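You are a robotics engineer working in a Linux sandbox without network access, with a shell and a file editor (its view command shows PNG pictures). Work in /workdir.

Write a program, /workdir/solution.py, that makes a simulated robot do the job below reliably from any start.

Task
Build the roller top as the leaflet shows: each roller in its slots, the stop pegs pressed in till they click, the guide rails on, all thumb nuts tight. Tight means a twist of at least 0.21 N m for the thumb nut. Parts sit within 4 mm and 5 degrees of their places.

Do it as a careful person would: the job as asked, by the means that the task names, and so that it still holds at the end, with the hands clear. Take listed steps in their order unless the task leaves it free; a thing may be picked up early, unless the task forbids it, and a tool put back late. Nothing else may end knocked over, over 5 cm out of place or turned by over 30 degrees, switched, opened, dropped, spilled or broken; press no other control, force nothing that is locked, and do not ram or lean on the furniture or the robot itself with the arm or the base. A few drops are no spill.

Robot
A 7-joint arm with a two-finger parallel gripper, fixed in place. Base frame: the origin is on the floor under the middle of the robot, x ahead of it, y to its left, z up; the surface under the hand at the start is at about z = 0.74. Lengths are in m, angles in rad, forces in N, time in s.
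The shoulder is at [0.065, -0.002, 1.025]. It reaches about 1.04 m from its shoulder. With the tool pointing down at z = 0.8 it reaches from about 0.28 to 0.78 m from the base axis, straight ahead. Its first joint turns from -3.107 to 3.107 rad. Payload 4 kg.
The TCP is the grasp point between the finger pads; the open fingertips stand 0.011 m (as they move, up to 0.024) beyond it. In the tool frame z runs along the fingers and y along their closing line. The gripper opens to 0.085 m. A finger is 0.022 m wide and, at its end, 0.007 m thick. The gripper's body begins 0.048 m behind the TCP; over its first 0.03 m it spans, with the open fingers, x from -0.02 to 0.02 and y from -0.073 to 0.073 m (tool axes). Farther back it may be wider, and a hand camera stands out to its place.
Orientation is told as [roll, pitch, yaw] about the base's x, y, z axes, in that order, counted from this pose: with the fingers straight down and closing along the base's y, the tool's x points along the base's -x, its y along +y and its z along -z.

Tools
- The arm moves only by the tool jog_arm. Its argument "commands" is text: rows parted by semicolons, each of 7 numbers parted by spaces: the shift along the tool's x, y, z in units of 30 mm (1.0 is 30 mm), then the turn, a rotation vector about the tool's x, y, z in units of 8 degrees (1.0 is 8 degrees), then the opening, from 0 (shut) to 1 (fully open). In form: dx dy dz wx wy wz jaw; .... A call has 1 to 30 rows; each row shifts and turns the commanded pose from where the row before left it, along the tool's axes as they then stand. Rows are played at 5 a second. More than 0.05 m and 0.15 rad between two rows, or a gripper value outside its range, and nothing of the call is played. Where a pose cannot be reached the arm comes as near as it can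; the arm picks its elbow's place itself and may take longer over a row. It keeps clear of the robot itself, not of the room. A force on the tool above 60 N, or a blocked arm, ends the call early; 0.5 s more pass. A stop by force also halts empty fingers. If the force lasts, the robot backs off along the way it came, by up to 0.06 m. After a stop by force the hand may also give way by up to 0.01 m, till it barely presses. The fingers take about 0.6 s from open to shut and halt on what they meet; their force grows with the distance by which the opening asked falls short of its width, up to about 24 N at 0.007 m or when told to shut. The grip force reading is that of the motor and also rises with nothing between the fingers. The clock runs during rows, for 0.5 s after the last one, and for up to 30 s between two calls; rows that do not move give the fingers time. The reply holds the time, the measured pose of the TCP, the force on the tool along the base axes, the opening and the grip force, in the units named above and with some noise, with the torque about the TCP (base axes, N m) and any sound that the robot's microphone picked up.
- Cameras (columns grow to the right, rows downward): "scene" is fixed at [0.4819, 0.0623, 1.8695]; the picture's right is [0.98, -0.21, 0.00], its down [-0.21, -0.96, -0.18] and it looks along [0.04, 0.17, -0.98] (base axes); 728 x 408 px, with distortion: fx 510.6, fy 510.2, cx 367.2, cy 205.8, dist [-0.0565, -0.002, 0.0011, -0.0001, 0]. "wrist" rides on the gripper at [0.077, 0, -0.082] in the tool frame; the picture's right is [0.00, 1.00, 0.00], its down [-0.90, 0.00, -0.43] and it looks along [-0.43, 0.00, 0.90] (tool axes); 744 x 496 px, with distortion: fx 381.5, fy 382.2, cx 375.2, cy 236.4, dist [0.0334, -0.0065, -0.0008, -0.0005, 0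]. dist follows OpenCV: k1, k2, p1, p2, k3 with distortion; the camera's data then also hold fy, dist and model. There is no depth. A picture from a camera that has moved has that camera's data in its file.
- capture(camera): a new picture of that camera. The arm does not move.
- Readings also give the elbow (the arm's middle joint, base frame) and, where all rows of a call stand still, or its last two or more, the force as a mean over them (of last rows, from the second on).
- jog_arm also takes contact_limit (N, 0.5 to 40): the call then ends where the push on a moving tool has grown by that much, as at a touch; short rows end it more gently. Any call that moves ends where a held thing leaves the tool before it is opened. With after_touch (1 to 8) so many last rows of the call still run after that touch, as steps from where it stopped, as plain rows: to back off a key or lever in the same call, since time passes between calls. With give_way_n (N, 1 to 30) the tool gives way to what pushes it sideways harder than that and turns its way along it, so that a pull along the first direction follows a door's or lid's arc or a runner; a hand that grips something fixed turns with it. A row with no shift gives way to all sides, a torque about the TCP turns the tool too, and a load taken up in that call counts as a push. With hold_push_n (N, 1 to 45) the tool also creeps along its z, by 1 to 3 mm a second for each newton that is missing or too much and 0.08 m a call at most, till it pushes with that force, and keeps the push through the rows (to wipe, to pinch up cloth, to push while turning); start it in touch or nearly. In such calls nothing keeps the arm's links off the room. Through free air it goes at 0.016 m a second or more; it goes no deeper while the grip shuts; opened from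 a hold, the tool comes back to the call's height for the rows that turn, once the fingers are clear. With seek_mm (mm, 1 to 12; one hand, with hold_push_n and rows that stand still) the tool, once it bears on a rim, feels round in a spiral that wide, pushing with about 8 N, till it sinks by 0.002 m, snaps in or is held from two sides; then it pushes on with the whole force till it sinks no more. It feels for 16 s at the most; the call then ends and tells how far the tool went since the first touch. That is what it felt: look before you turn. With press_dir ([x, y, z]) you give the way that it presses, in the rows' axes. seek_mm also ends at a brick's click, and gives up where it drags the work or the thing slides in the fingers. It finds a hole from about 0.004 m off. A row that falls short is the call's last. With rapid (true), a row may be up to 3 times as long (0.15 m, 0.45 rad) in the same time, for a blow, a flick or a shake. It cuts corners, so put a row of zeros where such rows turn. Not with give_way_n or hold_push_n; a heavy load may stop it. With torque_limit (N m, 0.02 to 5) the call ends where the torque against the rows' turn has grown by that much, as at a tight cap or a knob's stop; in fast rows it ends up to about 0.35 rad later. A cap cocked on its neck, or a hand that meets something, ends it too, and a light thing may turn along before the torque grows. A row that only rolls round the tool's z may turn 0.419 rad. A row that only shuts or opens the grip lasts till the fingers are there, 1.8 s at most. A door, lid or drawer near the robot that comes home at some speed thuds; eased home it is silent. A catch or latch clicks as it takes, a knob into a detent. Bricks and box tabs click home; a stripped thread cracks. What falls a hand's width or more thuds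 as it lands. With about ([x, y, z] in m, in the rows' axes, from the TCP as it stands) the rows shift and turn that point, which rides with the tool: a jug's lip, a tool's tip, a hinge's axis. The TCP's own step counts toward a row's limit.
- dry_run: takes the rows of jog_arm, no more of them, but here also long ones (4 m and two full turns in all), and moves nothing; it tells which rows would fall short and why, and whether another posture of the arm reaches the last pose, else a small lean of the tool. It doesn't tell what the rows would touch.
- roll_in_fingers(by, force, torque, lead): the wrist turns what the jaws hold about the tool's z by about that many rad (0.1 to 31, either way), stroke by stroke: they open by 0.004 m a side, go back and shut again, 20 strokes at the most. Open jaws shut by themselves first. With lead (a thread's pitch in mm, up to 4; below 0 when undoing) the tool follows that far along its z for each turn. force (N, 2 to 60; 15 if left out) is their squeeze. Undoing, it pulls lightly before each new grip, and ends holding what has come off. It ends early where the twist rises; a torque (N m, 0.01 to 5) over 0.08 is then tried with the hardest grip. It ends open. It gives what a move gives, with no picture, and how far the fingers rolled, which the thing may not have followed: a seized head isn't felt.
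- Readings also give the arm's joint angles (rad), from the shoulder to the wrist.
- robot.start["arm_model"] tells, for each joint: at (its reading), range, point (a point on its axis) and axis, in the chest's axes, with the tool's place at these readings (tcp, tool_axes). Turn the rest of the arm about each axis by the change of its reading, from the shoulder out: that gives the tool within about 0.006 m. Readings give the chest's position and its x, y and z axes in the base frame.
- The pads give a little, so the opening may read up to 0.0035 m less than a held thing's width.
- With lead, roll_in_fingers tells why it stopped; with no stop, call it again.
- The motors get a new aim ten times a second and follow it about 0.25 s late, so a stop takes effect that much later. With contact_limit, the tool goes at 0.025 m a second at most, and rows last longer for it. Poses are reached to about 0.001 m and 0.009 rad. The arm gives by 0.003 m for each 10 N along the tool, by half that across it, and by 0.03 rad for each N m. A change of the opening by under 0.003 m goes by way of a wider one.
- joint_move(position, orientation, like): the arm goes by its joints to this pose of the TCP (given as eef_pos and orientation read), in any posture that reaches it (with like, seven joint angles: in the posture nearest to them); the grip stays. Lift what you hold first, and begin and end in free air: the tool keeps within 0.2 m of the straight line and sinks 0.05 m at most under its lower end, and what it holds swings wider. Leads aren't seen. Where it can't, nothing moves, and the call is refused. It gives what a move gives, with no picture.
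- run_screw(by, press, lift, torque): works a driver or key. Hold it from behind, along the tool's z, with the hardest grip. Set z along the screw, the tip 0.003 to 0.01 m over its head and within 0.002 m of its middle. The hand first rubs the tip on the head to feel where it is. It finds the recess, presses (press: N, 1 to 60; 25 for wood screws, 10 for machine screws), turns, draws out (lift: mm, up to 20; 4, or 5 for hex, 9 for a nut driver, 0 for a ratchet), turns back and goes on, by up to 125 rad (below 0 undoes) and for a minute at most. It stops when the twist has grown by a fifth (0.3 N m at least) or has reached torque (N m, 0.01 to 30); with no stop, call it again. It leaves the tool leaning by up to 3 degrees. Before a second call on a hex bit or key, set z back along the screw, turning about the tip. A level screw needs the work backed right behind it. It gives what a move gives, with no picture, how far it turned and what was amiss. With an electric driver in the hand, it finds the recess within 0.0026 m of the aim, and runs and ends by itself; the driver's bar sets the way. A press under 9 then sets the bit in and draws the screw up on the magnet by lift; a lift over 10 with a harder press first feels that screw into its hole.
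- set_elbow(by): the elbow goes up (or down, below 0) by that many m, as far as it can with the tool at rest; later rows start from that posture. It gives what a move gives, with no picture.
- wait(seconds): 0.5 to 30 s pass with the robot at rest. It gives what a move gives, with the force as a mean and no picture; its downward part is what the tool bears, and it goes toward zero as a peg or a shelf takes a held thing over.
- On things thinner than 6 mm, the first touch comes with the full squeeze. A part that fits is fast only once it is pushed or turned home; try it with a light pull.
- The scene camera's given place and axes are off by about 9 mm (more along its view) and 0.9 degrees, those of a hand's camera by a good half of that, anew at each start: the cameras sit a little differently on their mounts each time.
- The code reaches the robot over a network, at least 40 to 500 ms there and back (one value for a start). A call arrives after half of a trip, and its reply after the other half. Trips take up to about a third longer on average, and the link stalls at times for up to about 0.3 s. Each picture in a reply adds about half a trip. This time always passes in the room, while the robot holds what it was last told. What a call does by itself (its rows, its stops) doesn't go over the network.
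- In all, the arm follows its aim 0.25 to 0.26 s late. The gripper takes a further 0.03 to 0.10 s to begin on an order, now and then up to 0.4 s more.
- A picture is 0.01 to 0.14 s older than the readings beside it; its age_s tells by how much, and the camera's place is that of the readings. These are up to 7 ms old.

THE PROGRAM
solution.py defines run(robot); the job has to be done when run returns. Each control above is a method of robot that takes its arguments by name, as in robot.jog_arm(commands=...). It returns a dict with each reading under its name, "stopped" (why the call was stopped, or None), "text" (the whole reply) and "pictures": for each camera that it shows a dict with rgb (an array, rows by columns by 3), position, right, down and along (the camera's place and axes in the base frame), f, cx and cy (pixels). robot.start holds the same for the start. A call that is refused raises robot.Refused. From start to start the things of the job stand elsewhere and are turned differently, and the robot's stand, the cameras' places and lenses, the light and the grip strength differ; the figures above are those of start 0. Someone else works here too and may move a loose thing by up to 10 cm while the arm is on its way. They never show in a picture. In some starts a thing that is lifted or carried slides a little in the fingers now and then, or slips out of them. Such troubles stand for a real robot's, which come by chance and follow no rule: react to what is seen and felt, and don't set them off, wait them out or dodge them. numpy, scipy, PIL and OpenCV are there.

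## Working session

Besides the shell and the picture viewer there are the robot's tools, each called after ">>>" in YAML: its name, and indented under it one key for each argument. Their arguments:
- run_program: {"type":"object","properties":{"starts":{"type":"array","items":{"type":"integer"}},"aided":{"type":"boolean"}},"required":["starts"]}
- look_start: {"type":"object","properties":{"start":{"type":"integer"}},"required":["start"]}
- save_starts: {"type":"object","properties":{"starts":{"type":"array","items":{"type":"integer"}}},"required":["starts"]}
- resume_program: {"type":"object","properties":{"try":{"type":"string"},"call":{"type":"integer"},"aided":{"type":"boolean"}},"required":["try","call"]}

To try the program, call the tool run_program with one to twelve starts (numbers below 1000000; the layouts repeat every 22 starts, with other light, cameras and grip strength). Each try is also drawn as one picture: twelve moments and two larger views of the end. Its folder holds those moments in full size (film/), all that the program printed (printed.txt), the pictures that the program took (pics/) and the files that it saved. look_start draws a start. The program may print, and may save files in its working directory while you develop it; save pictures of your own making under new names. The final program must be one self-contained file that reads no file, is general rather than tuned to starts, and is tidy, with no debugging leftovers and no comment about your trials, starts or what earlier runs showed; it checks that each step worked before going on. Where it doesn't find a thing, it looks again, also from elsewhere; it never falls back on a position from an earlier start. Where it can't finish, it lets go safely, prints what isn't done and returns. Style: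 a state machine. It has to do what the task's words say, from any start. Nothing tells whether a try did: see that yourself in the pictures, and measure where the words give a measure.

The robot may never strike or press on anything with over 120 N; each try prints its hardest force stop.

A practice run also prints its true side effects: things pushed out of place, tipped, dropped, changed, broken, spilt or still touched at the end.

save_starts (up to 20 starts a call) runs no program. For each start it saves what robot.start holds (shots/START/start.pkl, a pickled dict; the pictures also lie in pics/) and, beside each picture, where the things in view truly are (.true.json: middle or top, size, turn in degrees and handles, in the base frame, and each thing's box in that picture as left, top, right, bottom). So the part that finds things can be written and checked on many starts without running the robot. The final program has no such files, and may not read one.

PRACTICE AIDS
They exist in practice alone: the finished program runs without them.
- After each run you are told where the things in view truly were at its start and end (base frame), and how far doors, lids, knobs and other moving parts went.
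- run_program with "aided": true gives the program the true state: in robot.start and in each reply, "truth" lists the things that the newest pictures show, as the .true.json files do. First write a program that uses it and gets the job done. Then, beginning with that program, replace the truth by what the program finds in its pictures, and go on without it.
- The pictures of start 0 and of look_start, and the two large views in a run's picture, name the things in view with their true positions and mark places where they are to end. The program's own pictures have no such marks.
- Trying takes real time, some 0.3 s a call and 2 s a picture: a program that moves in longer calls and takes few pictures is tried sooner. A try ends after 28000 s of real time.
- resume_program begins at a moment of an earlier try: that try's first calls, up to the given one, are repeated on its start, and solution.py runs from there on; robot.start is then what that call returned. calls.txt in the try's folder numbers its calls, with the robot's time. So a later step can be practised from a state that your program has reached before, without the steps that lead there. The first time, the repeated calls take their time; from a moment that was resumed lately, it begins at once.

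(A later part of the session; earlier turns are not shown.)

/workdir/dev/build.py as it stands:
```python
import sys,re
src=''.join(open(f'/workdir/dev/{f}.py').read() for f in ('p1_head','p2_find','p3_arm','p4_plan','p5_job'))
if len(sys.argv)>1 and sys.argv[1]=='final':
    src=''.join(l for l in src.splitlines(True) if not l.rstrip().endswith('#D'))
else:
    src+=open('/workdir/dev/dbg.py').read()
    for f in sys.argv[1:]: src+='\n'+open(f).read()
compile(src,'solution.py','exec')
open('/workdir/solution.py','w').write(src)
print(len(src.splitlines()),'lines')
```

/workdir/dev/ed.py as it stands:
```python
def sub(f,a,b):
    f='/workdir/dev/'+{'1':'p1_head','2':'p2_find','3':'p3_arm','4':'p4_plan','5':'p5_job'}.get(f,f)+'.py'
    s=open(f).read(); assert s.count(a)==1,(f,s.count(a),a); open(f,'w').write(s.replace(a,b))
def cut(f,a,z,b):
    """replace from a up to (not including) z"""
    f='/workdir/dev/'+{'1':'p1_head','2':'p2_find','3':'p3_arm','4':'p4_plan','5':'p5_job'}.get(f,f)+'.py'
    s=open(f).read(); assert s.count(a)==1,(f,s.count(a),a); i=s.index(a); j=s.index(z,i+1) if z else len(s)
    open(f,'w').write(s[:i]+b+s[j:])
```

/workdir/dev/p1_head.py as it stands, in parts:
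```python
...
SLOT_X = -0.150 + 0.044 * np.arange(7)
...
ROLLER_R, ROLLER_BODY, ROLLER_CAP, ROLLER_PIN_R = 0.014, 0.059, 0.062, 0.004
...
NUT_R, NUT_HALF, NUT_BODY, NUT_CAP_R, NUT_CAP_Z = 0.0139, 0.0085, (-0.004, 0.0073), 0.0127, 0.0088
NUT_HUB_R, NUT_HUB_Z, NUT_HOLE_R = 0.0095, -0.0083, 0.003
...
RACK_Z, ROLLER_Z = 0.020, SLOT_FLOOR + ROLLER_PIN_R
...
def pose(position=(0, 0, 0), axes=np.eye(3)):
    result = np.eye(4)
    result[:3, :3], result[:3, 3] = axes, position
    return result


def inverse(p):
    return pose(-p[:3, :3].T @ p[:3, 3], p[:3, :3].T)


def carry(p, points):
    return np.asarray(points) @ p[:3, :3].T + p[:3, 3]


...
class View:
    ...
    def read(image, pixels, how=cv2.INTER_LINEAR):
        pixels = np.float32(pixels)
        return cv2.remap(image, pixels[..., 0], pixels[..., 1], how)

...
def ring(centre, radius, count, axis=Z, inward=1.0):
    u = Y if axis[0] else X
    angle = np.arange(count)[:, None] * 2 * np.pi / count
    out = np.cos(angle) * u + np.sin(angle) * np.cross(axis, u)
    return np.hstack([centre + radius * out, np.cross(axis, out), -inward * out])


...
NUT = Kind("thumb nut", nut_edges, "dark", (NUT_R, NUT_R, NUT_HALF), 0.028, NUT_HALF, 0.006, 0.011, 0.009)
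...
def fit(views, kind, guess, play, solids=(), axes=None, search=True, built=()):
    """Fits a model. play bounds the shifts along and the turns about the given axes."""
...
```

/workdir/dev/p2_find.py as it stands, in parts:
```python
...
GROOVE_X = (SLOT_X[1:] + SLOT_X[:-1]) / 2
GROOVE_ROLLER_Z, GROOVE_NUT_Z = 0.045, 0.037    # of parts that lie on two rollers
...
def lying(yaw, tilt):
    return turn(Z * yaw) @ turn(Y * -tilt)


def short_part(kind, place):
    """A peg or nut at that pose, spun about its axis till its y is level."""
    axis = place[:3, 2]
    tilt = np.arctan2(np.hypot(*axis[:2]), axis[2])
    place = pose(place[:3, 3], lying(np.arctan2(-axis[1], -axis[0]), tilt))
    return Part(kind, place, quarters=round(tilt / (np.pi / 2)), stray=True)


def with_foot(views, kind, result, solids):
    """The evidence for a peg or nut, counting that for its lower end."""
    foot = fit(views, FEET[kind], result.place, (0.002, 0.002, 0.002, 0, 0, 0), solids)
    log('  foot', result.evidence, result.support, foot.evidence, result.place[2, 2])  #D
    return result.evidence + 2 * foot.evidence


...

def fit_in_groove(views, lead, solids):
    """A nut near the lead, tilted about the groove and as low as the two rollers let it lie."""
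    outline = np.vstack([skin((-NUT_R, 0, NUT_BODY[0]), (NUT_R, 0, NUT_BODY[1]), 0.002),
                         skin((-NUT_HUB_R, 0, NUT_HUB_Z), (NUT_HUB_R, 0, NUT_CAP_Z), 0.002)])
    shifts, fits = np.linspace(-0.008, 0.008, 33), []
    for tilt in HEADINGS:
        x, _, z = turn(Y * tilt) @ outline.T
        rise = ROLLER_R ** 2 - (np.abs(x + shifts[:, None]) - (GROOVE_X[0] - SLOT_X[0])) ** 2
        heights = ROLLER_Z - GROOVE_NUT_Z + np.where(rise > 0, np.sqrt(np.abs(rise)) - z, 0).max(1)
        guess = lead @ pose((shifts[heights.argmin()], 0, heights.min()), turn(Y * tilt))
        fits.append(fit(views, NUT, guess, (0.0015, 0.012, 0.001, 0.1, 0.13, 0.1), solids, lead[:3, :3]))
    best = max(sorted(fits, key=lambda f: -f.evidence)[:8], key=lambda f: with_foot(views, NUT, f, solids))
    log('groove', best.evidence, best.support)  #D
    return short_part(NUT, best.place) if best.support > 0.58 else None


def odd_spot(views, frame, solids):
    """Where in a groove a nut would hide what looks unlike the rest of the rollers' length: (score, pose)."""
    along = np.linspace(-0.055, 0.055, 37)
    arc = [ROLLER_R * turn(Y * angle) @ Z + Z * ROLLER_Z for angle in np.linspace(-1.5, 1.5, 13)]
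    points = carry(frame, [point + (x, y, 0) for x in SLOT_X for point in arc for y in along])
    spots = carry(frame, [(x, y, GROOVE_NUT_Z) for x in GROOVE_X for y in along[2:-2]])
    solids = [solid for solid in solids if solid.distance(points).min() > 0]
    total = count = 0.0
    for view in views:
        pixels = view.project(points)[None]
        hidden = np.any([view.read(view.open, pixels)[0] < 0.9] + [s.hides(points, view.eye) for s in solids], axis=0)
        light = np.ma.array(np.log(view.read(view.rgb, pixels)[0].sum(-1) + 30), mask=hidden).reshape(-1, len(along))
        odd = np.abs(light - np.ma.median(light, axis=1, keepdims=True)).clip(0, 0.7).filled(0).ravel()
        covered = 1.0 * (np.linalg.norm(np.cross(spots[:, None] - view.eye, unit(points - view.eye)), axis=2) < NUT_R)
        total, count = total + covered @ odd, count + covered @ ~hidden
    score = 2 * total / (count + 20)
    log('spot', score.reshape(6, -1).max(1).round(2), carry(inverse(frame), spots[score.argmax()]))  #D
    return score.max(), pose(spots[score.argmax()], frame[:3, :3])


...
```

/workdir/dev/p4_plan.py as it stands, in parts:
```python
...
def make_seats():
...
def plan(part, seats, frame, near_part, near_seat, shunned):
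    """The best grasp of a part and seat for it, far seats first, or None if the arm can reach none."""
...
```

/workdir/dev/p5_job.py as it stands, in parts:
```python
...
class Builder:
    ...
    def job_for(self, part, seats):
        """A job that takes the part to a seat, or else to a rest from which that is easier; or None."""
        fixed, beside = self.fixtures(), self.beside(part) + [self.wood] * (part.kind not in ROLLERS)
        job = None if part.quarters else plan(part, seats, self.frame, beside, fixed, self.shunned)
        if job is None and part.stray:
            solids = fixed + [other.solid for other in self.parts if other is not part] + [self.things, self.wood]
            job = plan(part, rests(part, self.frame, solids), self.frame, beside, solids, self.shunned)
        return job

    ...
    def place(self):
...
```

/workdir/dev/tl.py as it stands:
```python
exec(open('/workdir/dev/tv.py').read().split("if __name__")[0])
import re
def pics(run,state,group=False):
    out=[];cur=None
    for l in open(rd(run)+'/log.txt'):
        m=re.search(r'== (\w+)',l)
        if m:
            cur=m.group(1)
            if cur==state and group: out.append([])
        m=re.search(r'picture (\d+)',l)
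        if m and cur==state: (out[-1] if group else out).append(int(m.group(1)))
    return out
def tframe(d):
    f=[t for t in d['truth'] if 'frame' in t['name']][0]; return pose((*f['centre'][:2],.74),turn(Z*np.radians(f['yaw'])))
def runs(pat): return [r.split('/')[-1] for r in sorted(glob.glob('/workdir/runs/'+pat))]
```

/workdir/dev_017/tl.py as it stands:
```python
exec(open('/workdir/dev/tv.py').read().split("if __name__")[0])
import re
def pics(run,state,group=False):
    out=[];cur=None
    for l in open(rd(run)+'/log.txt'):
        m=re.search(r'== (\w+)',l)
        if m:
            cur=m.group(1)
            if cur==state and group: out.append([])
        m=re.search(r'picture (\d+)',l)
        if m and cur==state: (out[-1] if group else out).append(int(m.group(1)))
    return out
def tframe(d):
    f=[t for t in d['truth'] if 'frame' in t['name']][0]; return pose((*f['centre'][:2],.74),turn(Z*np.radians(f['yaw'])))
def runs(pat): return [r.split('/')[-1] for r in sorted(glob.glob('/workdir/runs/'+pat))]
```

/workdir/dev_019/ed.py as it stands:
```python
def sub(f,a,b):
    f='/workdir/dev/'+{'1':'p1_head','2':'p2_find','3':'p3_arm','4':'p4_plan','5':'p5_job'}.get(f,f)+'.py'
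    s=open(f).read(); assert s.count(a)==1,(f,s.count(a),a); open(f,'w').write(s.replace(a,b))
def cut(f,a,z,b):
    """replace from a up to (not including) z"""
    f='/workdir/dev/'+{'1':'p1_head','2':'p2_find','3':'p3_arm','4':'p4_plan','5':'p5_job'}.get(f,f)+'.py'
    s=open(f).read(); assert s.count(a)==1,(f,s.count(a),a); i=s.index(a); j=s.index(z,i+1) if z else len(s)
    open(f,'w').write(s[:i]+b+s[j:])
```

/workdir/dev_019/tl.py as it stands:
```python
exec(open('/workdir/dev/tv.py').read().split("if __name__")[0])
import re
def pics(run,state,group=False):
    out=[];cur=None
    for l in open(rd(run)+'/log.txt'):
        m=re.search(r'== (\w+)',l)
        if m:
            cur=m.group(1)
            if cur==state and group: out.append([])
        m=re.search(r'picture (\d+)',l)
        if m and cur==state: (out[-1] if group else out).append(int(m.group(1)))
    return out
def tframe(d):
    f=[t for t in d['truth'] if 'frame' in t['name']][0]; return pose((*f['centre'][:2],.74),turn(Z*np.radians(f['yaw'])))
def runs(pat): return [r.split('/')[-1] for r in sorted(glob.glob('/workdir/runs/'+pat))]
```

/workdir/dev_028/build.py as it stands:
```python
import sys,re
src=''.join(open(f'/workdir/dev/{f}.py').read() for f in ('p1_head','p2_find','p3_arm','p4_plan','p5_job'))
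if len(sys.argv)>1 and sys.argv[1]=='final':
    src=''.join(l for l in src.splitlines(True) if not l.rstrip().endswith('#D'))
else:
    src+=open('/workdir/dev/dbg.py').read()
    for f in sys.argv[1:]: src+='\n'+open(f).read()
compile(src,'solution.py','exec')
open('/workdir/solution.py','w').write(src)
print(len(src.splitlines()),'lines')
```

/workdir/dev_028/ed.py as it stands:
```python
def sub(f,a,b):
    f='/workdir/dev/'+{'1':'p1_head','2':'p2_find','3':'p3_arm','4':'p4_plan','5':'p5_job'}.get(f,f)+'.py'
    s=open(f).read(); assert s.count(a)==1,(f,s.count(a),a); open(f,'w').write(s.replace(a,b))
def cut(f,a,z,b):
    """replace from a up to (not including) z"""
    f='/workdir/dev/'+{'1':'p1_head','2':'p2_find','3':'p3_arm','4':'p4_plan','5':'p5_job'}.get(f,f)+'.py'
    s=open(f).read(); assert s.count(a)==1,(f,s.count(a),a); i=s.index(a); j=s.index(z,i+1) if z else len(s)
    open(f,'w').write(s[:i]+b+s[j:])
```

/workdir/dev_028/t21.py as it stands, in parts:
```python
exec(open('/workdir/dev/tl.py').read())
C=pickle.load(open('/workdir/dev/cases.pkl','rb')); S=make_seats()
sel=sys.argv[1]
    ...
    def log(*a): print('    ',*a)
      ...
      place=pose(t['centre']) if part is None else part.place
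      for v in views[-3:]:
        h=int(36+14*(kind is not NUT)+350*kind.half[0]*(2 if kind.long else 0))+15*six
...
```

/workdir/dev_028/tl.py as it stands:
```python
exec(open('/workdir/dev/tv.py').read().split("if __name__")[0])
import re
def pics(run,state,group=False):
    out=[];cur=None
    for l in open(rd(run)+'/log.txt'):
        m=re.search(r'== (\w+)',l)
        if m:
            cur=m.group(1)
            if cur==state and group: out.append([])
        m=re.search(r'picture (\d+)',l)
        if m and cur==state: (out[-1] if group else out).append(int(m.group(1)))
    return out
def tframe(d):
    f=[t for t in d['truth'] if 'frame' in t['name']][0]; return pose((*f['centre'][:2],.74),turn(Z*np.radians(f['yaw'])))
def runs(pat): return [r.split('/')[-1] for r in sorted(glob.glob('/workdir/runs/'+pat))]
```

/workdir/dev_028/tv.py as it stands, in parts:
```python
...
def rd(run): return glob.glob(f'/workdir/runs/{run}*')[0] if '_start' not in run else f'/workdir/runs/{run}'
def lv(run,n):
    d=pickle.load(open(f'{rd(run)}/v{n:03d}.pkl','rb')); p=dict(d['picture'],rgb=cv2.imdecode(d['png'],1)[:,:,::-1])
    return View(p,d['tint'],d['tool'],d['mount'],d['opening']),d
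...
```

```bash
cd /workdir; for s in 330 333 335; do echo "#### $s"; awk '/DROPPED/{f=1} f' runs/030_start$s/log.txt | grep -E 'DROPPED| stray |drawing|TROUBLE|TIGHT |hold_push_n.: 4' | grep -v injected | awk '{ if ($2=="stray") {last=$0} else { if (last!="") print last; last=""; if ($2==".") {sub(/\{.*\}/,""); sub(/ T .* o /," ")} ; if ($2=="TIGHT") print $1,$2; else if ($2=="drawing") print $1,$2,$3,$7,$8,$9; else print} }' | sed 's/  */ /g' | cut -c1-130 | head -52; done
```

```text
#### 330
 101.4 DROPPED brake roller [0.0214 -0.1478 0.0706] 0
 114.0 stray [0.0207 -0.1186 0.0123] 0 0.9999 (true-est [0.4 -0.6 1.70] -128.00 90)
 293.7 DROPPED plain roller [0.0372 -0.1232 0.0709] 0.0003
 306.5 TROUBLE no plain roller is found there
 387.8 TROUBLE the fingers met something on their way to the plain roller
 400.4 stray [0.0388 -0.0945 0.0131] 0 1 (true-est [0.6 -0.3 0.9] -128.00 90)
400.4 drawing 0.206 0.5278 -0 0]
 415.6 . [0.5916 0.1993 0.7902] e [0.5 -0.1 -0.9 0.8 -0.6 0] F [-0.2 0.1 2.00] 0 32.80 
 428.2 stray [0.0393 -0.1052 0.0133] 0 1 (true-est [0.7 0.2 0.7] -128.00 90)
428.2 drawing 0.02648 0.5295 -0 0]
 444.3 . [0.5907 0.196 0.7913] e [0.4 1.00 -0.1 2.70 -4.70 2.00] F [0 0.4 3.00] 0 32.50 
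 456.9 stray [0.0388 -0.1158 0.0131] 0 1 (true-est [0.6 0.6 0.9] -128.00 90)
 625.0 DROPPED guide rail [-0.0819 -0.1115 0.0625] 0
 638.1 stray [-0.0274 -0.0882 0.0085] 0 1 (true-est [0.4 -1.00 -0.5] -38.00 0)
638.1 drawing 2.14 0.4209 -0 0]
 651.0 . [0.5456 0.2456 0.7799] e [1.20 0.9 -0 4.70 -3.70 -1.00] F [0.5 2.00 3.70] 0 33.10 
 663.9 stray [-0.0263 -0.1114 0.0078] 0 1 (true-est [-0 0 0.2] -39.00 0)
834.8 TIGHT
 857.7 DROPPED thumb nut [-0.0462 -0.0467 0.0867] 0
 883.4 stray [-0.0418 -0.0341 0.0375] 0 0.8242 (true-est [0.3 0.4 -0.5] -59.00 35)
1062.8 TIGHT
1085.7 DROPPED thumb nut [-0.0954 -0.0461 0.0866] 0
1111.5 stray [-0.0813 -0.0465 0.0231] 1 -7.968e-08 (true-est [-2.80 1.80 -2.10] 55.00 88)
1131.3 TROUBLE the thumb nut is not where it was
1158.8 stray [-0.3632 -0.1972 0.0083] 0 1.00 (true-est [0.1 0.1 -0.3] 108.00 0)
1303.6 TIGHT
1305.8 drawing 1.69 0.3089 -0 0]
1318.2 . [0.5632 0.3558 0.7964] e [0.8 0.8 -2.00 -0.4 -2.20 -1.00] F [0.7 0.3 4.80] 0 33.00 
1331.0 stray [-0.0868 -0.0485 0.0357] 1 -0.2201 (true-est [9.80 8.20 -14.70] 52.00 89)
1343.7 TROUBLE no thumb nut is found there
1436.0 TROUBLE no thumb nut is found there
1509.1 TROUBLE the thumb nut is not where it was
1524.0 TROUBLE no thumb nut is found there
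1621.6 stray [-0.0847 -0.0485 0.0381] 1 0.08336 (true-est [8.20 9.10 -17.10] 52.00 89)
1635.0 TROUBLE no thumb nut is found there
1727.4 stray [-0.085 -0.0489 0.038] 1 0.1092 (true-est [9.00 9.20 -17.00] 52.00 89)
1740.7 TROUBLE no thumb nut is found there
1837.1 TROUBLE no thumb nut is found there
1932.4 stray [-0.0821 -0.0486 0.0362] 1 -0.4679 (true-est [6.30 10.90 -15.20] 52.00 89)
1946.0 TROUBLE no thumb nut is found there
2042.6 stray [-0.084 -0.0479 0.0382] 1 0.05175 (true-est [7.70 9.10 -17.20] 52.00 89)
2056.2 TROUBLE no thumb nut is found there
2153.6 stray [-0.0813 -0.049 0.0371] 1 0.2885 (true-est [6.10 11.80 -16.10] 52.00 89)
2167.1 TROUBLE no thumb nut is found there
2262.9 stray [-0.0807 -0.0478 0.0374] 1 0.3179 (true-est [4.80 11.30 -16.40] 52.00 89)
2276.3 TROUBLE no thumb nut is found there
2372.0 stray [-0.0824 -0.0487 0.0361] 1 -0.4572 (true-est [6.90 10.80 -15.10] 52.00 89)
2385.2 TROUBLE no thumb nut is found there
2477.3 stray [-0.0821 -0.0485 0.0361] 1 -0.4464 (true-est [6.40 10.80 -15.10] 52.00 89)
2490.7 TROUBLE no thumb nut is found there
2583.7 stray [-0.0854 -0.0484 0.0383] 1 0.1666 (true-est [8.80 9.10 -17.30] 52.00 89)
2597.0 TROUBLE no thumb nut is found there
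#### 333
 386.2 DROPPED guide rail [-0.0258 -0.1106 0.0618] 0.0003
 412.4 stray [0.0306 -0.0886 0.0073] 0 0.9999 (true-est [-0.1 0.3 0.7] -46.00 0)
412.4 drawing 1.60 0.3185 -0 0]
 429.8 . [0.485 0.1959 0.7798] e [0.5 0.3 -0 2.00 -5.00 2.00] F [0.1 1.00 3.50] 0.0002 22.80 
 442.5 stray [0.0301 -0.1115 0.0079] 0 1 (true-est [0.7 -1.30 0.1] -48.00 0)
622.6 TIGHT
 644.8 DROPPED thumb nut [-0.0876 -0.0476 0.0863] 0
 671.6 stray [-0.0876 -0.0478 0.0377] 1 0.6141 (true-est [6.80 0.2 2.30] 136.00 85)
671.6 drawing 0.01349 0.1309 -0 -0]
 688.0 . [0.47 0.3478 0.8161] e [-0.1 -0.5 -1.70 -1.50 1.30 -0] F [0 -0.2 1.50] 0.0002 26.80 
 712.9 stray [-0.0827 -0.0349 0.0383] 0 0.9176 (true-est [0.1 0.6 0.7] 166.00 29)
 734.3 TROUBLE the arm was stopped: stopped in row 8: the held thing left the tool; the commanded pose is now the measured one
 760.4 stray [-0.1247 0.0459 0.0366] 0 0.7673 (true-est [-0.8 -0 0.4] -148.00 39)
760.4 drawing 0.0001918 -0.0038 -0 0]
 775.2 . [0.4719 0.3997 0.8088] e [-1.70 0.8 -6.30 2.10 0.7 1.00] F [0.4 -1.00 0.4] 0 26.60 
 800.6 stray [-0.1289 0.0392 0.0384] 0 0.9004 (true-est [2.00 -0.2 -0.4] -147.00 42)
 834.4 TROUBLE the thumb nut did not go into the rear left stud
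 990.6 stray [0.047 -0.1744 0.0081] 0 1.00 (true-est [-0.3 0 -0.1] -165.00 0)
1127.3 TIGHT
1148.8 DROPPED thumb nut [0.1018 -0.0437 0.0849] 0
1173.8 stray [0.0948 -0.0419 0.037] 0 0.8061 (true-est [-0.7 -0.3 -0] -115.00 36)
1173.8 drawing 0.0246 0.4919 -0 -0]
1191.2 . [0.6003 0.2218 0.8094] e [-0.8 -0.3 -5.00 -0 -0 2.00] F [-0.4 0 -0.5] 0 26.40 
1216.1 stray [0.0925 -0.0358 0.0384] 0 0.9974 (true-est [-0.4 -1.20 0.6] -116.00 51)
1233.0 TROUBLE the fingers did not close on the thumb nut
1312.5 stray [0.0477 -0.1741 0.0082] 0 1 (true-est [-0.1 -0.1 -0.2] -92.00 0)
1437.2 TIGHT
1466.9 DROPPED thumb nut [0.0552 0.046 0.084] 0
1492.4 stray [0.0513 0.0459 0.0371] 0 0.7568 (true-est [-0.2 0.4 -0.1] -80.00 41)
1492.4 drawing 0.01472 0.2944 -0 -0]
1508.8 . [0.5949 0.2755 0.8117] e [0.7 0.4 -2.30 1.40 -1.40 0] F [-0.6 0.5 1.80] 0.0001 26.30 
1533.9 stray [0.0436 0.0578 0.0345] 1 -6.31e-08 (true-est [-11.60 -19.30 4.50] -75.00 51)
1533.9 drawing 3.12 -1.23 -0 0.2]
1559.0 . [0.6343 0.2857 0.8064] e [-2.00 0.8 0.1 3.60 -0.5 -5.00] F [-5.40 -0.8 4.00] 0 24.70 
1582.8 stray [0.0484 0.0346 0.0423] 2 -0.9958 (true-est [0.7 0.1 -3.30] -76.00 50)
1582.8 drawing 0.04202 -0.8403 0 0]
1599.8 . [0.5838 0.2962 0.8111] e [-0.6 -0.3 -7.50 0 -0 1.00] F [0.3 -0.4 0.1] 0 26.80 
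1624.3 stray [0.0493 0.0348 0.0379] 0 0.9612 (true-est [1.00 0.5 1.10] -75.00 55)
1643.9 TROUBLE the fingers did not close on the thumb nut
1657.2 TROUBLE no thumb nut is found there
1737.7 TROUBLE the thumb nut is not where it was
1750.6 TROUBLE no thumb nut is found there
1822.0 TROUBLE the thumb nut is not where it was
1848.3 stray [0.0452 0.0334 0.0378] 0 0.7878 (true-est [4.80 -2.30 3.20] -93.00 77)
1887.0 TROUBLE the thumb nut did not go into the rear right stud
1917.4 stray [-0.1126 -0.0713 0.064] 1 -0.1443 (true-est [0.1 -0.5 -0] -35.00 90)
1944.5 TROUBLE the thumb nut did not come up with the hand
1979.1 stray [-0.1049 -0.0739 0.064] 1 2.172e-09 (true-est [1.40 2.10 -1.00] -32.00 85)
2000.7 TROUBLE the fingers met something on their way to the thumb nut
2159.2 stray [-0.279 -0.1661 0.008] 0 1.00 (true-est [-0.1 -0.5 -0] 75.00 0)
2167.5 TROUBLE the thumb nut is not where it was
2191.9 stray [-0.3468 -0.1185 0.0083] 0 1.00 (true-est [-0.3 0.1 -0.3] 79.00 0)
#### 335
 138.7 DROPPED brake roller [-0.0279 -0.1461 0.0723] 0
 153.2 stray [-0.0297 -0.1152 0.0129] 0 1 (true-est [0.5 -0.7 1.10] -140.00 90)
 344.5 DROPPED plain roller [0.0193 -0.1228 0.0698] 0
 358.8 stray [0.0202 -0.0941 0.0128] 0 1 (true-est [-0.2 -0.7 1.20] -139.00 90)
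358.8 drawing 0.2547 0.3513 -0 -0]
 375.7 . [0.4853 0.1531 0.7899] e [-0 -0.8 -1.40 0 0 0] F [0.2 0.2 0] 0 22.70 
 390.1 stray [0.0207 -0.1052 0.0117] 0 1 (true-est [-0.1 0 2.30] -139.00 90)
390.1 drawing 0.01768 0.3536 -0 0]
 406.9 . [0.4834 0.151 0.7913] e [0.1 0.2 -0 3.30 -3.80 2.00] F [-0.1 1.10 3.40] 0 17.70 
 420.9 stray [0.0208 -0.1162 0.0119] 0 1 (true-est [0.3 0.3 2.10] -139.00 90)
 545.7 TROUBLE the fingers met something on their way to the guide rail
 560.2 stray [-0.0063 -0.2089 0.0072] 0 1 (true-est [-1.30 0.7 0.8] -45.00 0)
784.2 TIGHT
 809.5 DROPPED thumb nut [-0.007 0.0471 0.0868] 0
 838.2 stray [0 0.0478 0.0375] 1 0.6712 (true-est [-0.2 -0.4 0.5] -27.00 48)
838.2 drawing 0.02057 0.2865 -0 -0]
 855.0 . [0.5813 0.2612 0.8106] e [0.5 -1.10 -6.60 -1.40 -1.40 -0] F [0 -0.2 0.1] 0.0001 21.40 
 883.6 stray [0.0032 0.0413 0.0379] 0 0.7774 (true-est [0.7 -0.5 1.10] -28.00 46)
1045.3 TIGHT
1069.5 DROPPED thumb nut [0.0047 -0.0461 0.0862] 0
1098.2 stray [0.005 -0.0463 0.0389] 0 0.9919 (true-est [-0.5 0.5 0.1] -39.00 5)
1241.3 TIGHT
1265.8 DROPPED thumb nut [-0.0799 -0.045 0.0862] 0
1296.8 stray [-0.0794 -0.0432 0.0376] 1 0.656 (true-est [-0.4 -0.4 -0.6] -140.00 55)
1296.8 drawing 0.007026 0.1405 -0 0]
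1317.3 . [0.5009 0.3001 0.811] e [-0.1 -0.2 -4.70 0 0 0] F [0.1 0.6 1.20] 0 21.00 
1346.0 stray [-0.0843 -0.0348 0.0389] 0 0.9458 (true-est [-0.5 -1.40 0.1] -123.00 46)
1368.6 TROUBLE the fingers did not close on the thumb nut
1398.1 stray [-0.0828 -0.0281 0.0384] 0 0.9068 (true-est [-1.50 0.2 1.60] -97.00 66)
1414.9 TROUBLE the fingers did not close on the thumb nut
1431.2 stray [-0.0827 -0.0242 0.0378] 2 -0.7648 (true-est [-1.70 -0.5 2.20] -113.00 68)
1445.2 TROUBLE no thumb nut is found there
1529.5 TROUBLE the thumb nut is not where it was
1545.8 TROUBLE no thumb nut is found there
1654.3 stray [-0.0834 -0.0239 0.0419] 2 -0.9794 (true-est [-1.30 -0.8 -1.90] -113.00 68)
1670.7 TROUBLE the thumb nut is not where it was
1686.3 stray [-0.0896 -0.0242 0.0372] 0 0.7483 (true-est [3.10 -5.90 2.80] -113.00 68)
1700.7 TROUBLE no thumb nut is found there
1815.8 stray [-0.0836 -0.0241 0.0422] 2 -0.9819 (true-est [-1.00 -0.9 -2.20] -113.00 68)
1837.4 TROUBLE the fingers did not close on the thumb nut
1852.1 stray [-0.0831 -0.0135 0.039] 2 -0.9068 (true-est [-2.50 -1.70 1.00] -67.00 85)
1867.1 TROUBLE no thumb nut is found there
1987.2 stray [-0.084 -0.0168 0.04] 1 0.1979 (true-est [0.8 0.1 0] -67.00 85)
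1987.2 drawing 0.0681 -1.36 0 -0]
2015.2 . [0.5174 0.2823 0.8088] e [0.8 -0.3 -8.30 0 0 0] F [-0.5 -0.7 -0.4] 0.0003 22.40 
2043.3 stray [-0.084 -0.0129 0.042] 2 -0.9766 (true-est [-3.10 -2.50 -2.00] -50.00 88)
2071.6 TROUBLE the fingers did not close on the thumb nut
2086.5 stray [-0.0819 -0.0091 0.0354] 1 -0.514 (true-est [-5.40 -0.7 5.60] -49.00 97)
2101.4 TROUBLE no thumb nut is found there
2180.2 TROUBLE a thumb nut is missing
2298.9 stray [-0.0854 -0.0127 0.0419] 1 -4.799e-09 (true-est [-0.3 -0.6 -0.9] -49.00 97)
2298.9 drawing 0.0781 -1.56 -0 0]
```

```bash
cd /workdir; cat > dev/gcases.py <<'E'
exec(open('/workdir/dev/tl.py').read())
C=[]; S=make_seats()
for r in runs('029*')+runs('03[0-9]*'):
    L=open(rd(r)+'/log.txt').read()
    for m in re.finditer(r'== SEARCH.*?(?=\n *\S+ == )',L,re.S):
        s=m.group(0); ns=list(map(int,re.findall(r'picture (\d+)',s)))
        if 'spot' not in s or len(ns)<3: continue
        v,q=lv(r,ns[-2]); F=q['frame']
        g=[t for t in q['truth'] or [] if t['name']=='thumb nut' and (np.abs(carry(inverse(F),np.array(t['centre']))-(-.02,0,.038))<(.13,.056,.006)).all()]
        if len(g)!=1: continue
        t=g[0]; a=v.camera[:3,2]; point=v.eye+a*(0.78-v.eye[2])/a[2]
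        if np.linalg.norm(point-t['centre'])>.1: continue
        if any(o['run']==r and len(o['ns'])==len(ns) and np.linalg.norm(np.array(o['true']['centre'])-t['centre'])<0.002 for o in C): continue
        C.append(dict(run=r,kind='thumb nut',ns=ns,point=point,frame=F,true=t,others=[],seated=[k for k,f in enumerate(q['filled']) if f]))
pickle.dump(C,open('/workdir/dev/gcases.pkl','wb')); print(len(C))
E
python3 dev/gcases.py; sed 's/cases.pkl/gcases.pkl/; s/for v in views\[-3:\]:/for v in views[-3:]*bool(part is None or bad):/' dev/t21.py > dev/t25.py; python3 dev/t25.py nut p | cut -c1-110 | sed 's/thumb nut//'
```

```text
37
  0 9330  n6 off   6 z 0.039 tilt  79 | err [-2.3  2.5  1.6] tilt 103 q 1 2.2s BAD
  1 9330  n6 off   5 z 0.037 tilt 141 | err [-0.2  0.1  0.3] tilt 143 q 2 2.0s 
  2 9330  n6 off   7 z 0.033 tilt 122 | err [-0.6 -0.   1.8] tilt 127 q 1 2.0s 
  3 9331  n6 off   8 z 0.037 tilt  37 | err [ 0.2 -0.2 -0.3] tilt 29 q 0 1.8s 
  4 9331  n6 off  13 z 0.033 tilt 115 | err [ 0.3 -0.8  2.1] tilt 126 q 1 1.9s 
  5 9331  n6 off   6 z 0.037 tilt  39 | err [-0.2 -0.5 -0.2] tilt 39 q 0 1.8s 
  6 9331  n6 off  10 z 0.039 tilt  63 | err [-0.2  0.2  0. ] tilt 55 q 1 1.9s 
  7 9332  n6 off   4 z 0.037 tilt  46 | err [0.  0.6 0.4] tilt 45 q 0 1.8s 
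  8 9332  n6 off   7 z 0.040 tilt   7 | err [-0.4  0.4 -0.7] tilt 7 q 0 1.8s 
  9 9332  n6 off   4 z 0.037 tilt  42 | err [ 0.  -0.8  0.2] tilt 35 q 0 1.8s 
 10 9332  n6 off   4 z 0.037 tilt  26 | err [ 0.4 -0.9 -0.2] tilt 30 q 0 1.8s 
 11 9333  n6 off   2 z 0.037 tilt  31 | err [-0.2  0.1  0.7] tilt 30 q 0 1.8s 
 12 9334  n6 off   8 z 0.035 tilt 134 | err [-0.1 -0.4  0.6] tilt 135 q 2 1.8s 
 13 9334  n6 off   2 z 0.041 tilt  88 NONE BAD 8.7
 14 0330  n6 off   7 z 0.037 tilt  35 | err [-0.3 -0.4  0.5] tilt 34 q 0 1.9s 
 15 0333  n6 off   8 z 0.040 tilt  85 | err [-6.9  0.1 -2. ] tilt 52 q 1 2.0s BAD
 16 0333  n6 off   3 z 0.039 tilt  29 | err [-0.1 -0.6 -0.7] tilt 23 q 0 2.1s 
 17 0333  n6 off   1 z 0.037 tilt  39 | err [ 0.8  0.1 -0.3] tilt 39 q 0 2.1s 
 18 0333  n6 off   2 z 0.038 tilt  42 | err [-2.   0.3  0.5] tilt 26 q 0 2.0s 
 19 0333  n6 off   2 z 0.037 tilt  36 | err [0.8 0.3 0. ] tilt 36 q 0 2.0s 
 20 0333  n6 off   4 z 0.039 tilt  51 | err [ 0.4  1.4 -0.3] tilt 5 q 0 2.0s BAD
 21 0333  n6 off   3 z 0.037 tilt  57 | err [0.6 0.1 0.4] tilt 50 q 1 2.3s 
 22 0333  n6 off   1 z 0.037 tilt  41 | err [ 0.2 -0.3  0.2] tilt 40 q 0 2.5s 
 23 0333  n6 off   3 z 0.039 tilt  51 | err [ 6.7 14.7 -7.6] tilt 0 q 0 12.4s BAD
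 24 0333  n3 off   7 z 0.041 tilt  77 | err [ 2.5 -2.  -3.3] tilt 43 q 0 1.4s BAD
 25 0333  n6 off   7 z 0.041 tilt  77 | err [-4.9  2.1 -3.3] tilt 37 q 0 2.5s BAD
 26 0335  n6 off   5 z 0.038 tilt  48 | err [ 0.1  0.3 -0.5] tilt 48 q 1 2.7s 
 27 0335  n6 off   0 z 0.039 tilt  46 | err [-0.7  0.5 -1.1] tilt 39 q 0 13.1s 
 28 0335  n6 off   5 z 0.039 tilt   5 | err [ 0.5 -0.4 -0.1] tilt 7 q 0 2.5s 
 29 0335  n6 off   5 z 0.037 tilt  55 | err [0.4 0.4 0.6] tilt 49 q 1 2.8s 
 30 0335  n6 off   4 z 0.039 tilt  46 | err [ 0.3  1.5 -0.9] tilt 21 q 0 2.5s BAD
 31 0335  n6 off   3 z 0.040 tilt  66 | err [1.2 1.  1.6] tilt 169 q 2 2.3s BAD
 32 0335  n6 off   6 z 0.040 tilt  68 NONE BAD 10.5
 33 0335  n6 off   6 z 0.040 tilt  85 NONE BAD 12.4
 34 0335  n6 off  10 z 0.041 tilt  97 NONE BAD 11.0
 35 0335  n6 off   5 z 0.039 tilt  86 NONE BAD 11.8
 36 0335  n6 off   6 z 0.041 tilt  94 NONE BAD 12.1
```

View /workdir/dev/v/a.png

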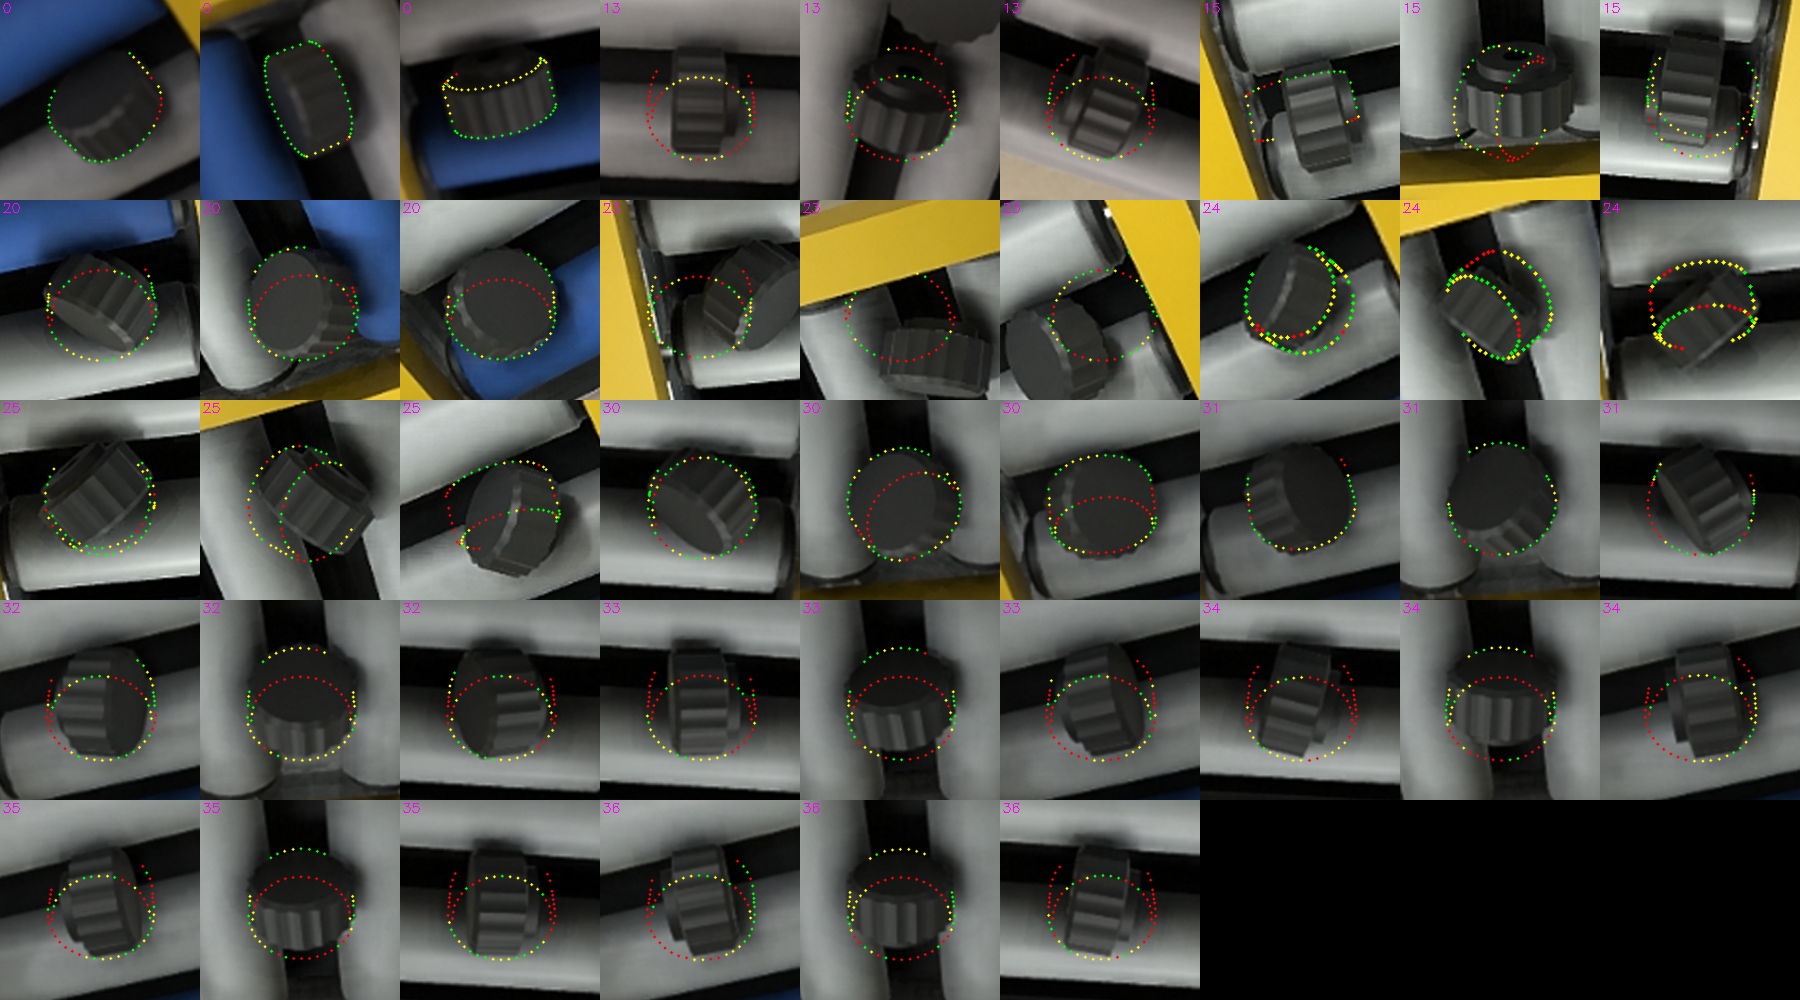

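```bash
cd /workdir; python3 - <<'E'
exec(open('dev/ed.py').read())
cut('2','def fit_in_groove','def odd_spot','''def fit_in_groove(views, lead, solids):
    """A nut near the lead, turned any way but as low as the two rollers let it lie; or None."""
    rims = [(NUT_HUB_Z, NUT_HUB_R), (NUT_CAP_Z, NUT_CAP_R), *((z, NUT_R) for z in np.linspace(*NUT_BODY, 4))]
    points = np.vstack([ring(z * Z, radius, 32)[:, :3] for z, radius in rims])
    shifts = np.linspace(-0.008, 0.008, 33)

    def resting(local, along, lean):
        x, _, z = local[:3, :3] @ points.T
        rise = ROLLER_R ** 2 - (np.abs(x + shifts[:, None]) - (GROOVE_X[0] - SLOT_X[0])) ** 2
        heights = ROLLER_Z - GROOVE_NUT_Z + np.where(rise > 0, np.sqrt(np.abs(rise)) - z, 0).max(1)
        guess = lead @ pose((shifts[heights.argmin()], local[1, 3], heights.min()), local[:3, :3])
        return fit(views, NUT, guess, (0.0015, along, 0.001, lean, lean, lean), solids, lead[:3, :3])

    fits = [resting(pose(axes=lying(yaw, tilt)), 0.012, 0.25) for tilt in np.linspace(0, np.pi, 8)
            for yaw in np.linspace(0, 2 * np.pi, max(2 * round(7 * np.sin(tilt)), 1), endpoint=False)]
    fits = [resting(inverse(lead) @ f.place, 0.003, 0.12) for f in sorted(fits, key=lambda f: -f.evidence)[:10]]
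    best = max(fits, key=lambda f: with_foot(views, NUT, f, solids))
    log('groove', best.evidence, best.support)  #D
    return short_part(NUT, best.place) if best.support > 0.58 else None


''')
E
(python3 dev/t25.py nut 0 > /tmp/o0 & python3 dev/t25.py nut 1 > /tmp/o1; wait); sort -n /tmp/o0 /tmp/o1 | sed 's/thumb nut//; s/off *[0-9]*//' | cut -c1-110
```

```text
  0 9330  n6  z 0.039 tilt  79 | err [0.2 0.7 0.8] tilt 77 q 1 21.1s 
  1 9330  n6  z 0.037 tilt 141 | err [-0.2  0.1  0.4] tilt 144 q 2 21.1s 
  2 9330  n6  z 0.033 tilt 122 | err [-0.3 -0.4  1.5] tilt 131 q 1 19.6s 
  3 9331  n6  z 0.037 tilt  37 | err [ 0.3 -0.2 -0.3] tilt 29 q 0 17.5s 
  4 9331  n6  z 0.033 tilt 115 | err [ 0.3 -1.1  3.6] tilt 124 q 1 18.7s BAD
  5 9331  n6  z 0.037 tilt  39 | err [ 0.7 -0.2  0.8] tilt 27 q 0 17.0s 
  6 9331  n6  z 0.039 tilt  63 | err [-0.2  0.2  0.1] tilt 55 q 1 17.8s 
  7 9332  n6  z 0.037 tilt  46 | err [0.  0.6 0.5] tilt 45 q 0 16.9s 
  8 9332  n6  z 0.040 tilt   7 | err [-0.6  0.5 -0.7] tilt 8 q 0 15.2s 
  9 9332  n6  z 0.037 tilt  42 | err [-0.  -0.5  0.6] tilt 33 q 0 15.5s 
 10 9332  n6  z 0.037 tilt  26 | err [ 0.2 -0.3  0.6] tilt 26 q 0 20.4s 
 11 9333  n6  z 0.037 tilt  31 | err [-0.3  0.   0.3] tilt 31 q 0 19.2s 
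 12 9334  n6  z 0.035 tilt 134 | err [ 0.1 -0.6  1. ] tilt 140 q 2 18.6s 
 13 9334  n6  z 0.041 tilt  88 | err [-1.5 -1.2 -0. ] tilt 83 q 1 18.6s 
 14 0330  n6  z 0.037 tilt  35 | err [-0.4 -0.4  0.5] tilt 35 q 0 17.2s 
 15 0333  n6  z 0.040 tilt  85 | err [0.  0.7 1.2] tilt 86 q 1 17.3s 
 16 0333  n6  z 0.039 tilt  29 | err [ 0.  -0.2 -0.2] tilt 24 q 0 16.8s 
 17 0333  n6  z 0.037 tilt  39 | err [ 0.9 -0.  -0.2] tilt 32 q 0 17.6s 
 18 0333  n6  z 0.038 tilt  42 | err [-0.   0.   0.5] tilt 35 q 0 18.7s 
 19 0333  n6  z 0.037 tilt  36 | err [ 0.8  0.3 -0.1] tilt 37 q 0 18.1s 
 20 0333  n6  z 0.039 tilt  51 | err [0.2 0.  0.4] tilt 44 q 0 20.0s 
 21 0333  n6  z 0.037 tilt  57 | err [0.6 0.1 0.5] tilt 50 q 1 21.0s 
 22 0333  n6  z 0.037 tilt  41 | err [ 0.4 -0.5  0.2] tilt 34 q 0 20.5s 
 23 0333  n6  z 0.039 tilt  51 | err [0.1 0.5 0.6] tilt 45 q 1 19.8s 
 24 0333  n3  z 0.041 tilt  77 | err [-0.3 -0.2  0.6] tilt 69 q 1 9.2s 
 25 0333  n6  z 0.041 tilt  77 | err [-0.1 -0.5  0.1] tilt 75 q 1 16.3s 
 26 0335  n6  z 0.038 tilt  48 | err [ 0.4  0.4 -0. ] tilt 44 q 0 18.0s 
 27 0335  n6  z 0.039 tilt  46 | err [-0.7  0.5 -0.7] tilt 39 q 0 18.0s 
 28 0335  n6  z 0.039 tilt   5 | err [ 0.4 -0.2  0.1] tilt 7 q 0 18.9s 
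 29 0335  n6  z 0.037 tilt  55 | err [0.4 0.4 0.4] tilt 48 q 1 20.2s 
 30 0335  n6  z 0.039 tilt  46 | err [ 0.5 -0.1 -0.2] tilt 45 q 1 19.8s 
 31 0335  n6  z 0.040 tilt  66 | err [ 0.5 -0.3  0. ] tilt 64 q 1 19.6s 
 32 0335  n6  z 0.040 tilt  68 | err [-0.2 -0.1  0.4] tilt 61 q 1 21.6s 
 33 0335  n6  z 0.040 tilt  85 | err [-0.6  0.1  0.5] tilt 80 q 1 21.9s 
 34 0335  n6  z 0.041 tilt  97 | err [-0.1 -0.   0.9] tilt 101 q 1 20.5s 
 35 0335  n6  z 0.039 tilt  86 | err [ 0.1 -0.   1.3] tilt 81 q 1 19.5s 
 36 0335  n6  z 0.041 tilt  94 | err [-0.3  0.2  0.2] tilt 87 q 1 8.0s 
```

```bash
cd /workdir; python3 - <<'E'
exec(open('dev/ed.py').read())
sub('5','''        job = None if part.quarters else plan(part, seats, self.frame, beside, fixed, self.shunned)
''','''        upright = not part.quarters and (part.kind.long or part.place[2, 2] > 0.99)
        job = plan(part, seats, self.frame, beside, fixed, self.shunned) if upright else None
''')
E
python3 dev/build.py dev/x_cramp.py; python3 dev/undef.py | tail -3 | cut -c1-200; rm -rf runs/029*/pics runs/030*/pics
```

```text
2058 lines
unused: ['run', 'time']
unused methods: ['__init__', '__init__', '__init__', '__init__', 'find_frame', 'calibrate', 'survey', 'search', 'choose', 'pick', 'press', 'screw', 'tighten', 'inspect', 'recover', 'draw_clear', 'set_
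long lines [1559, 1576, 1668, 1723, 2010, 2015, 2016, 2017, 2043, 2047, 2050]
```

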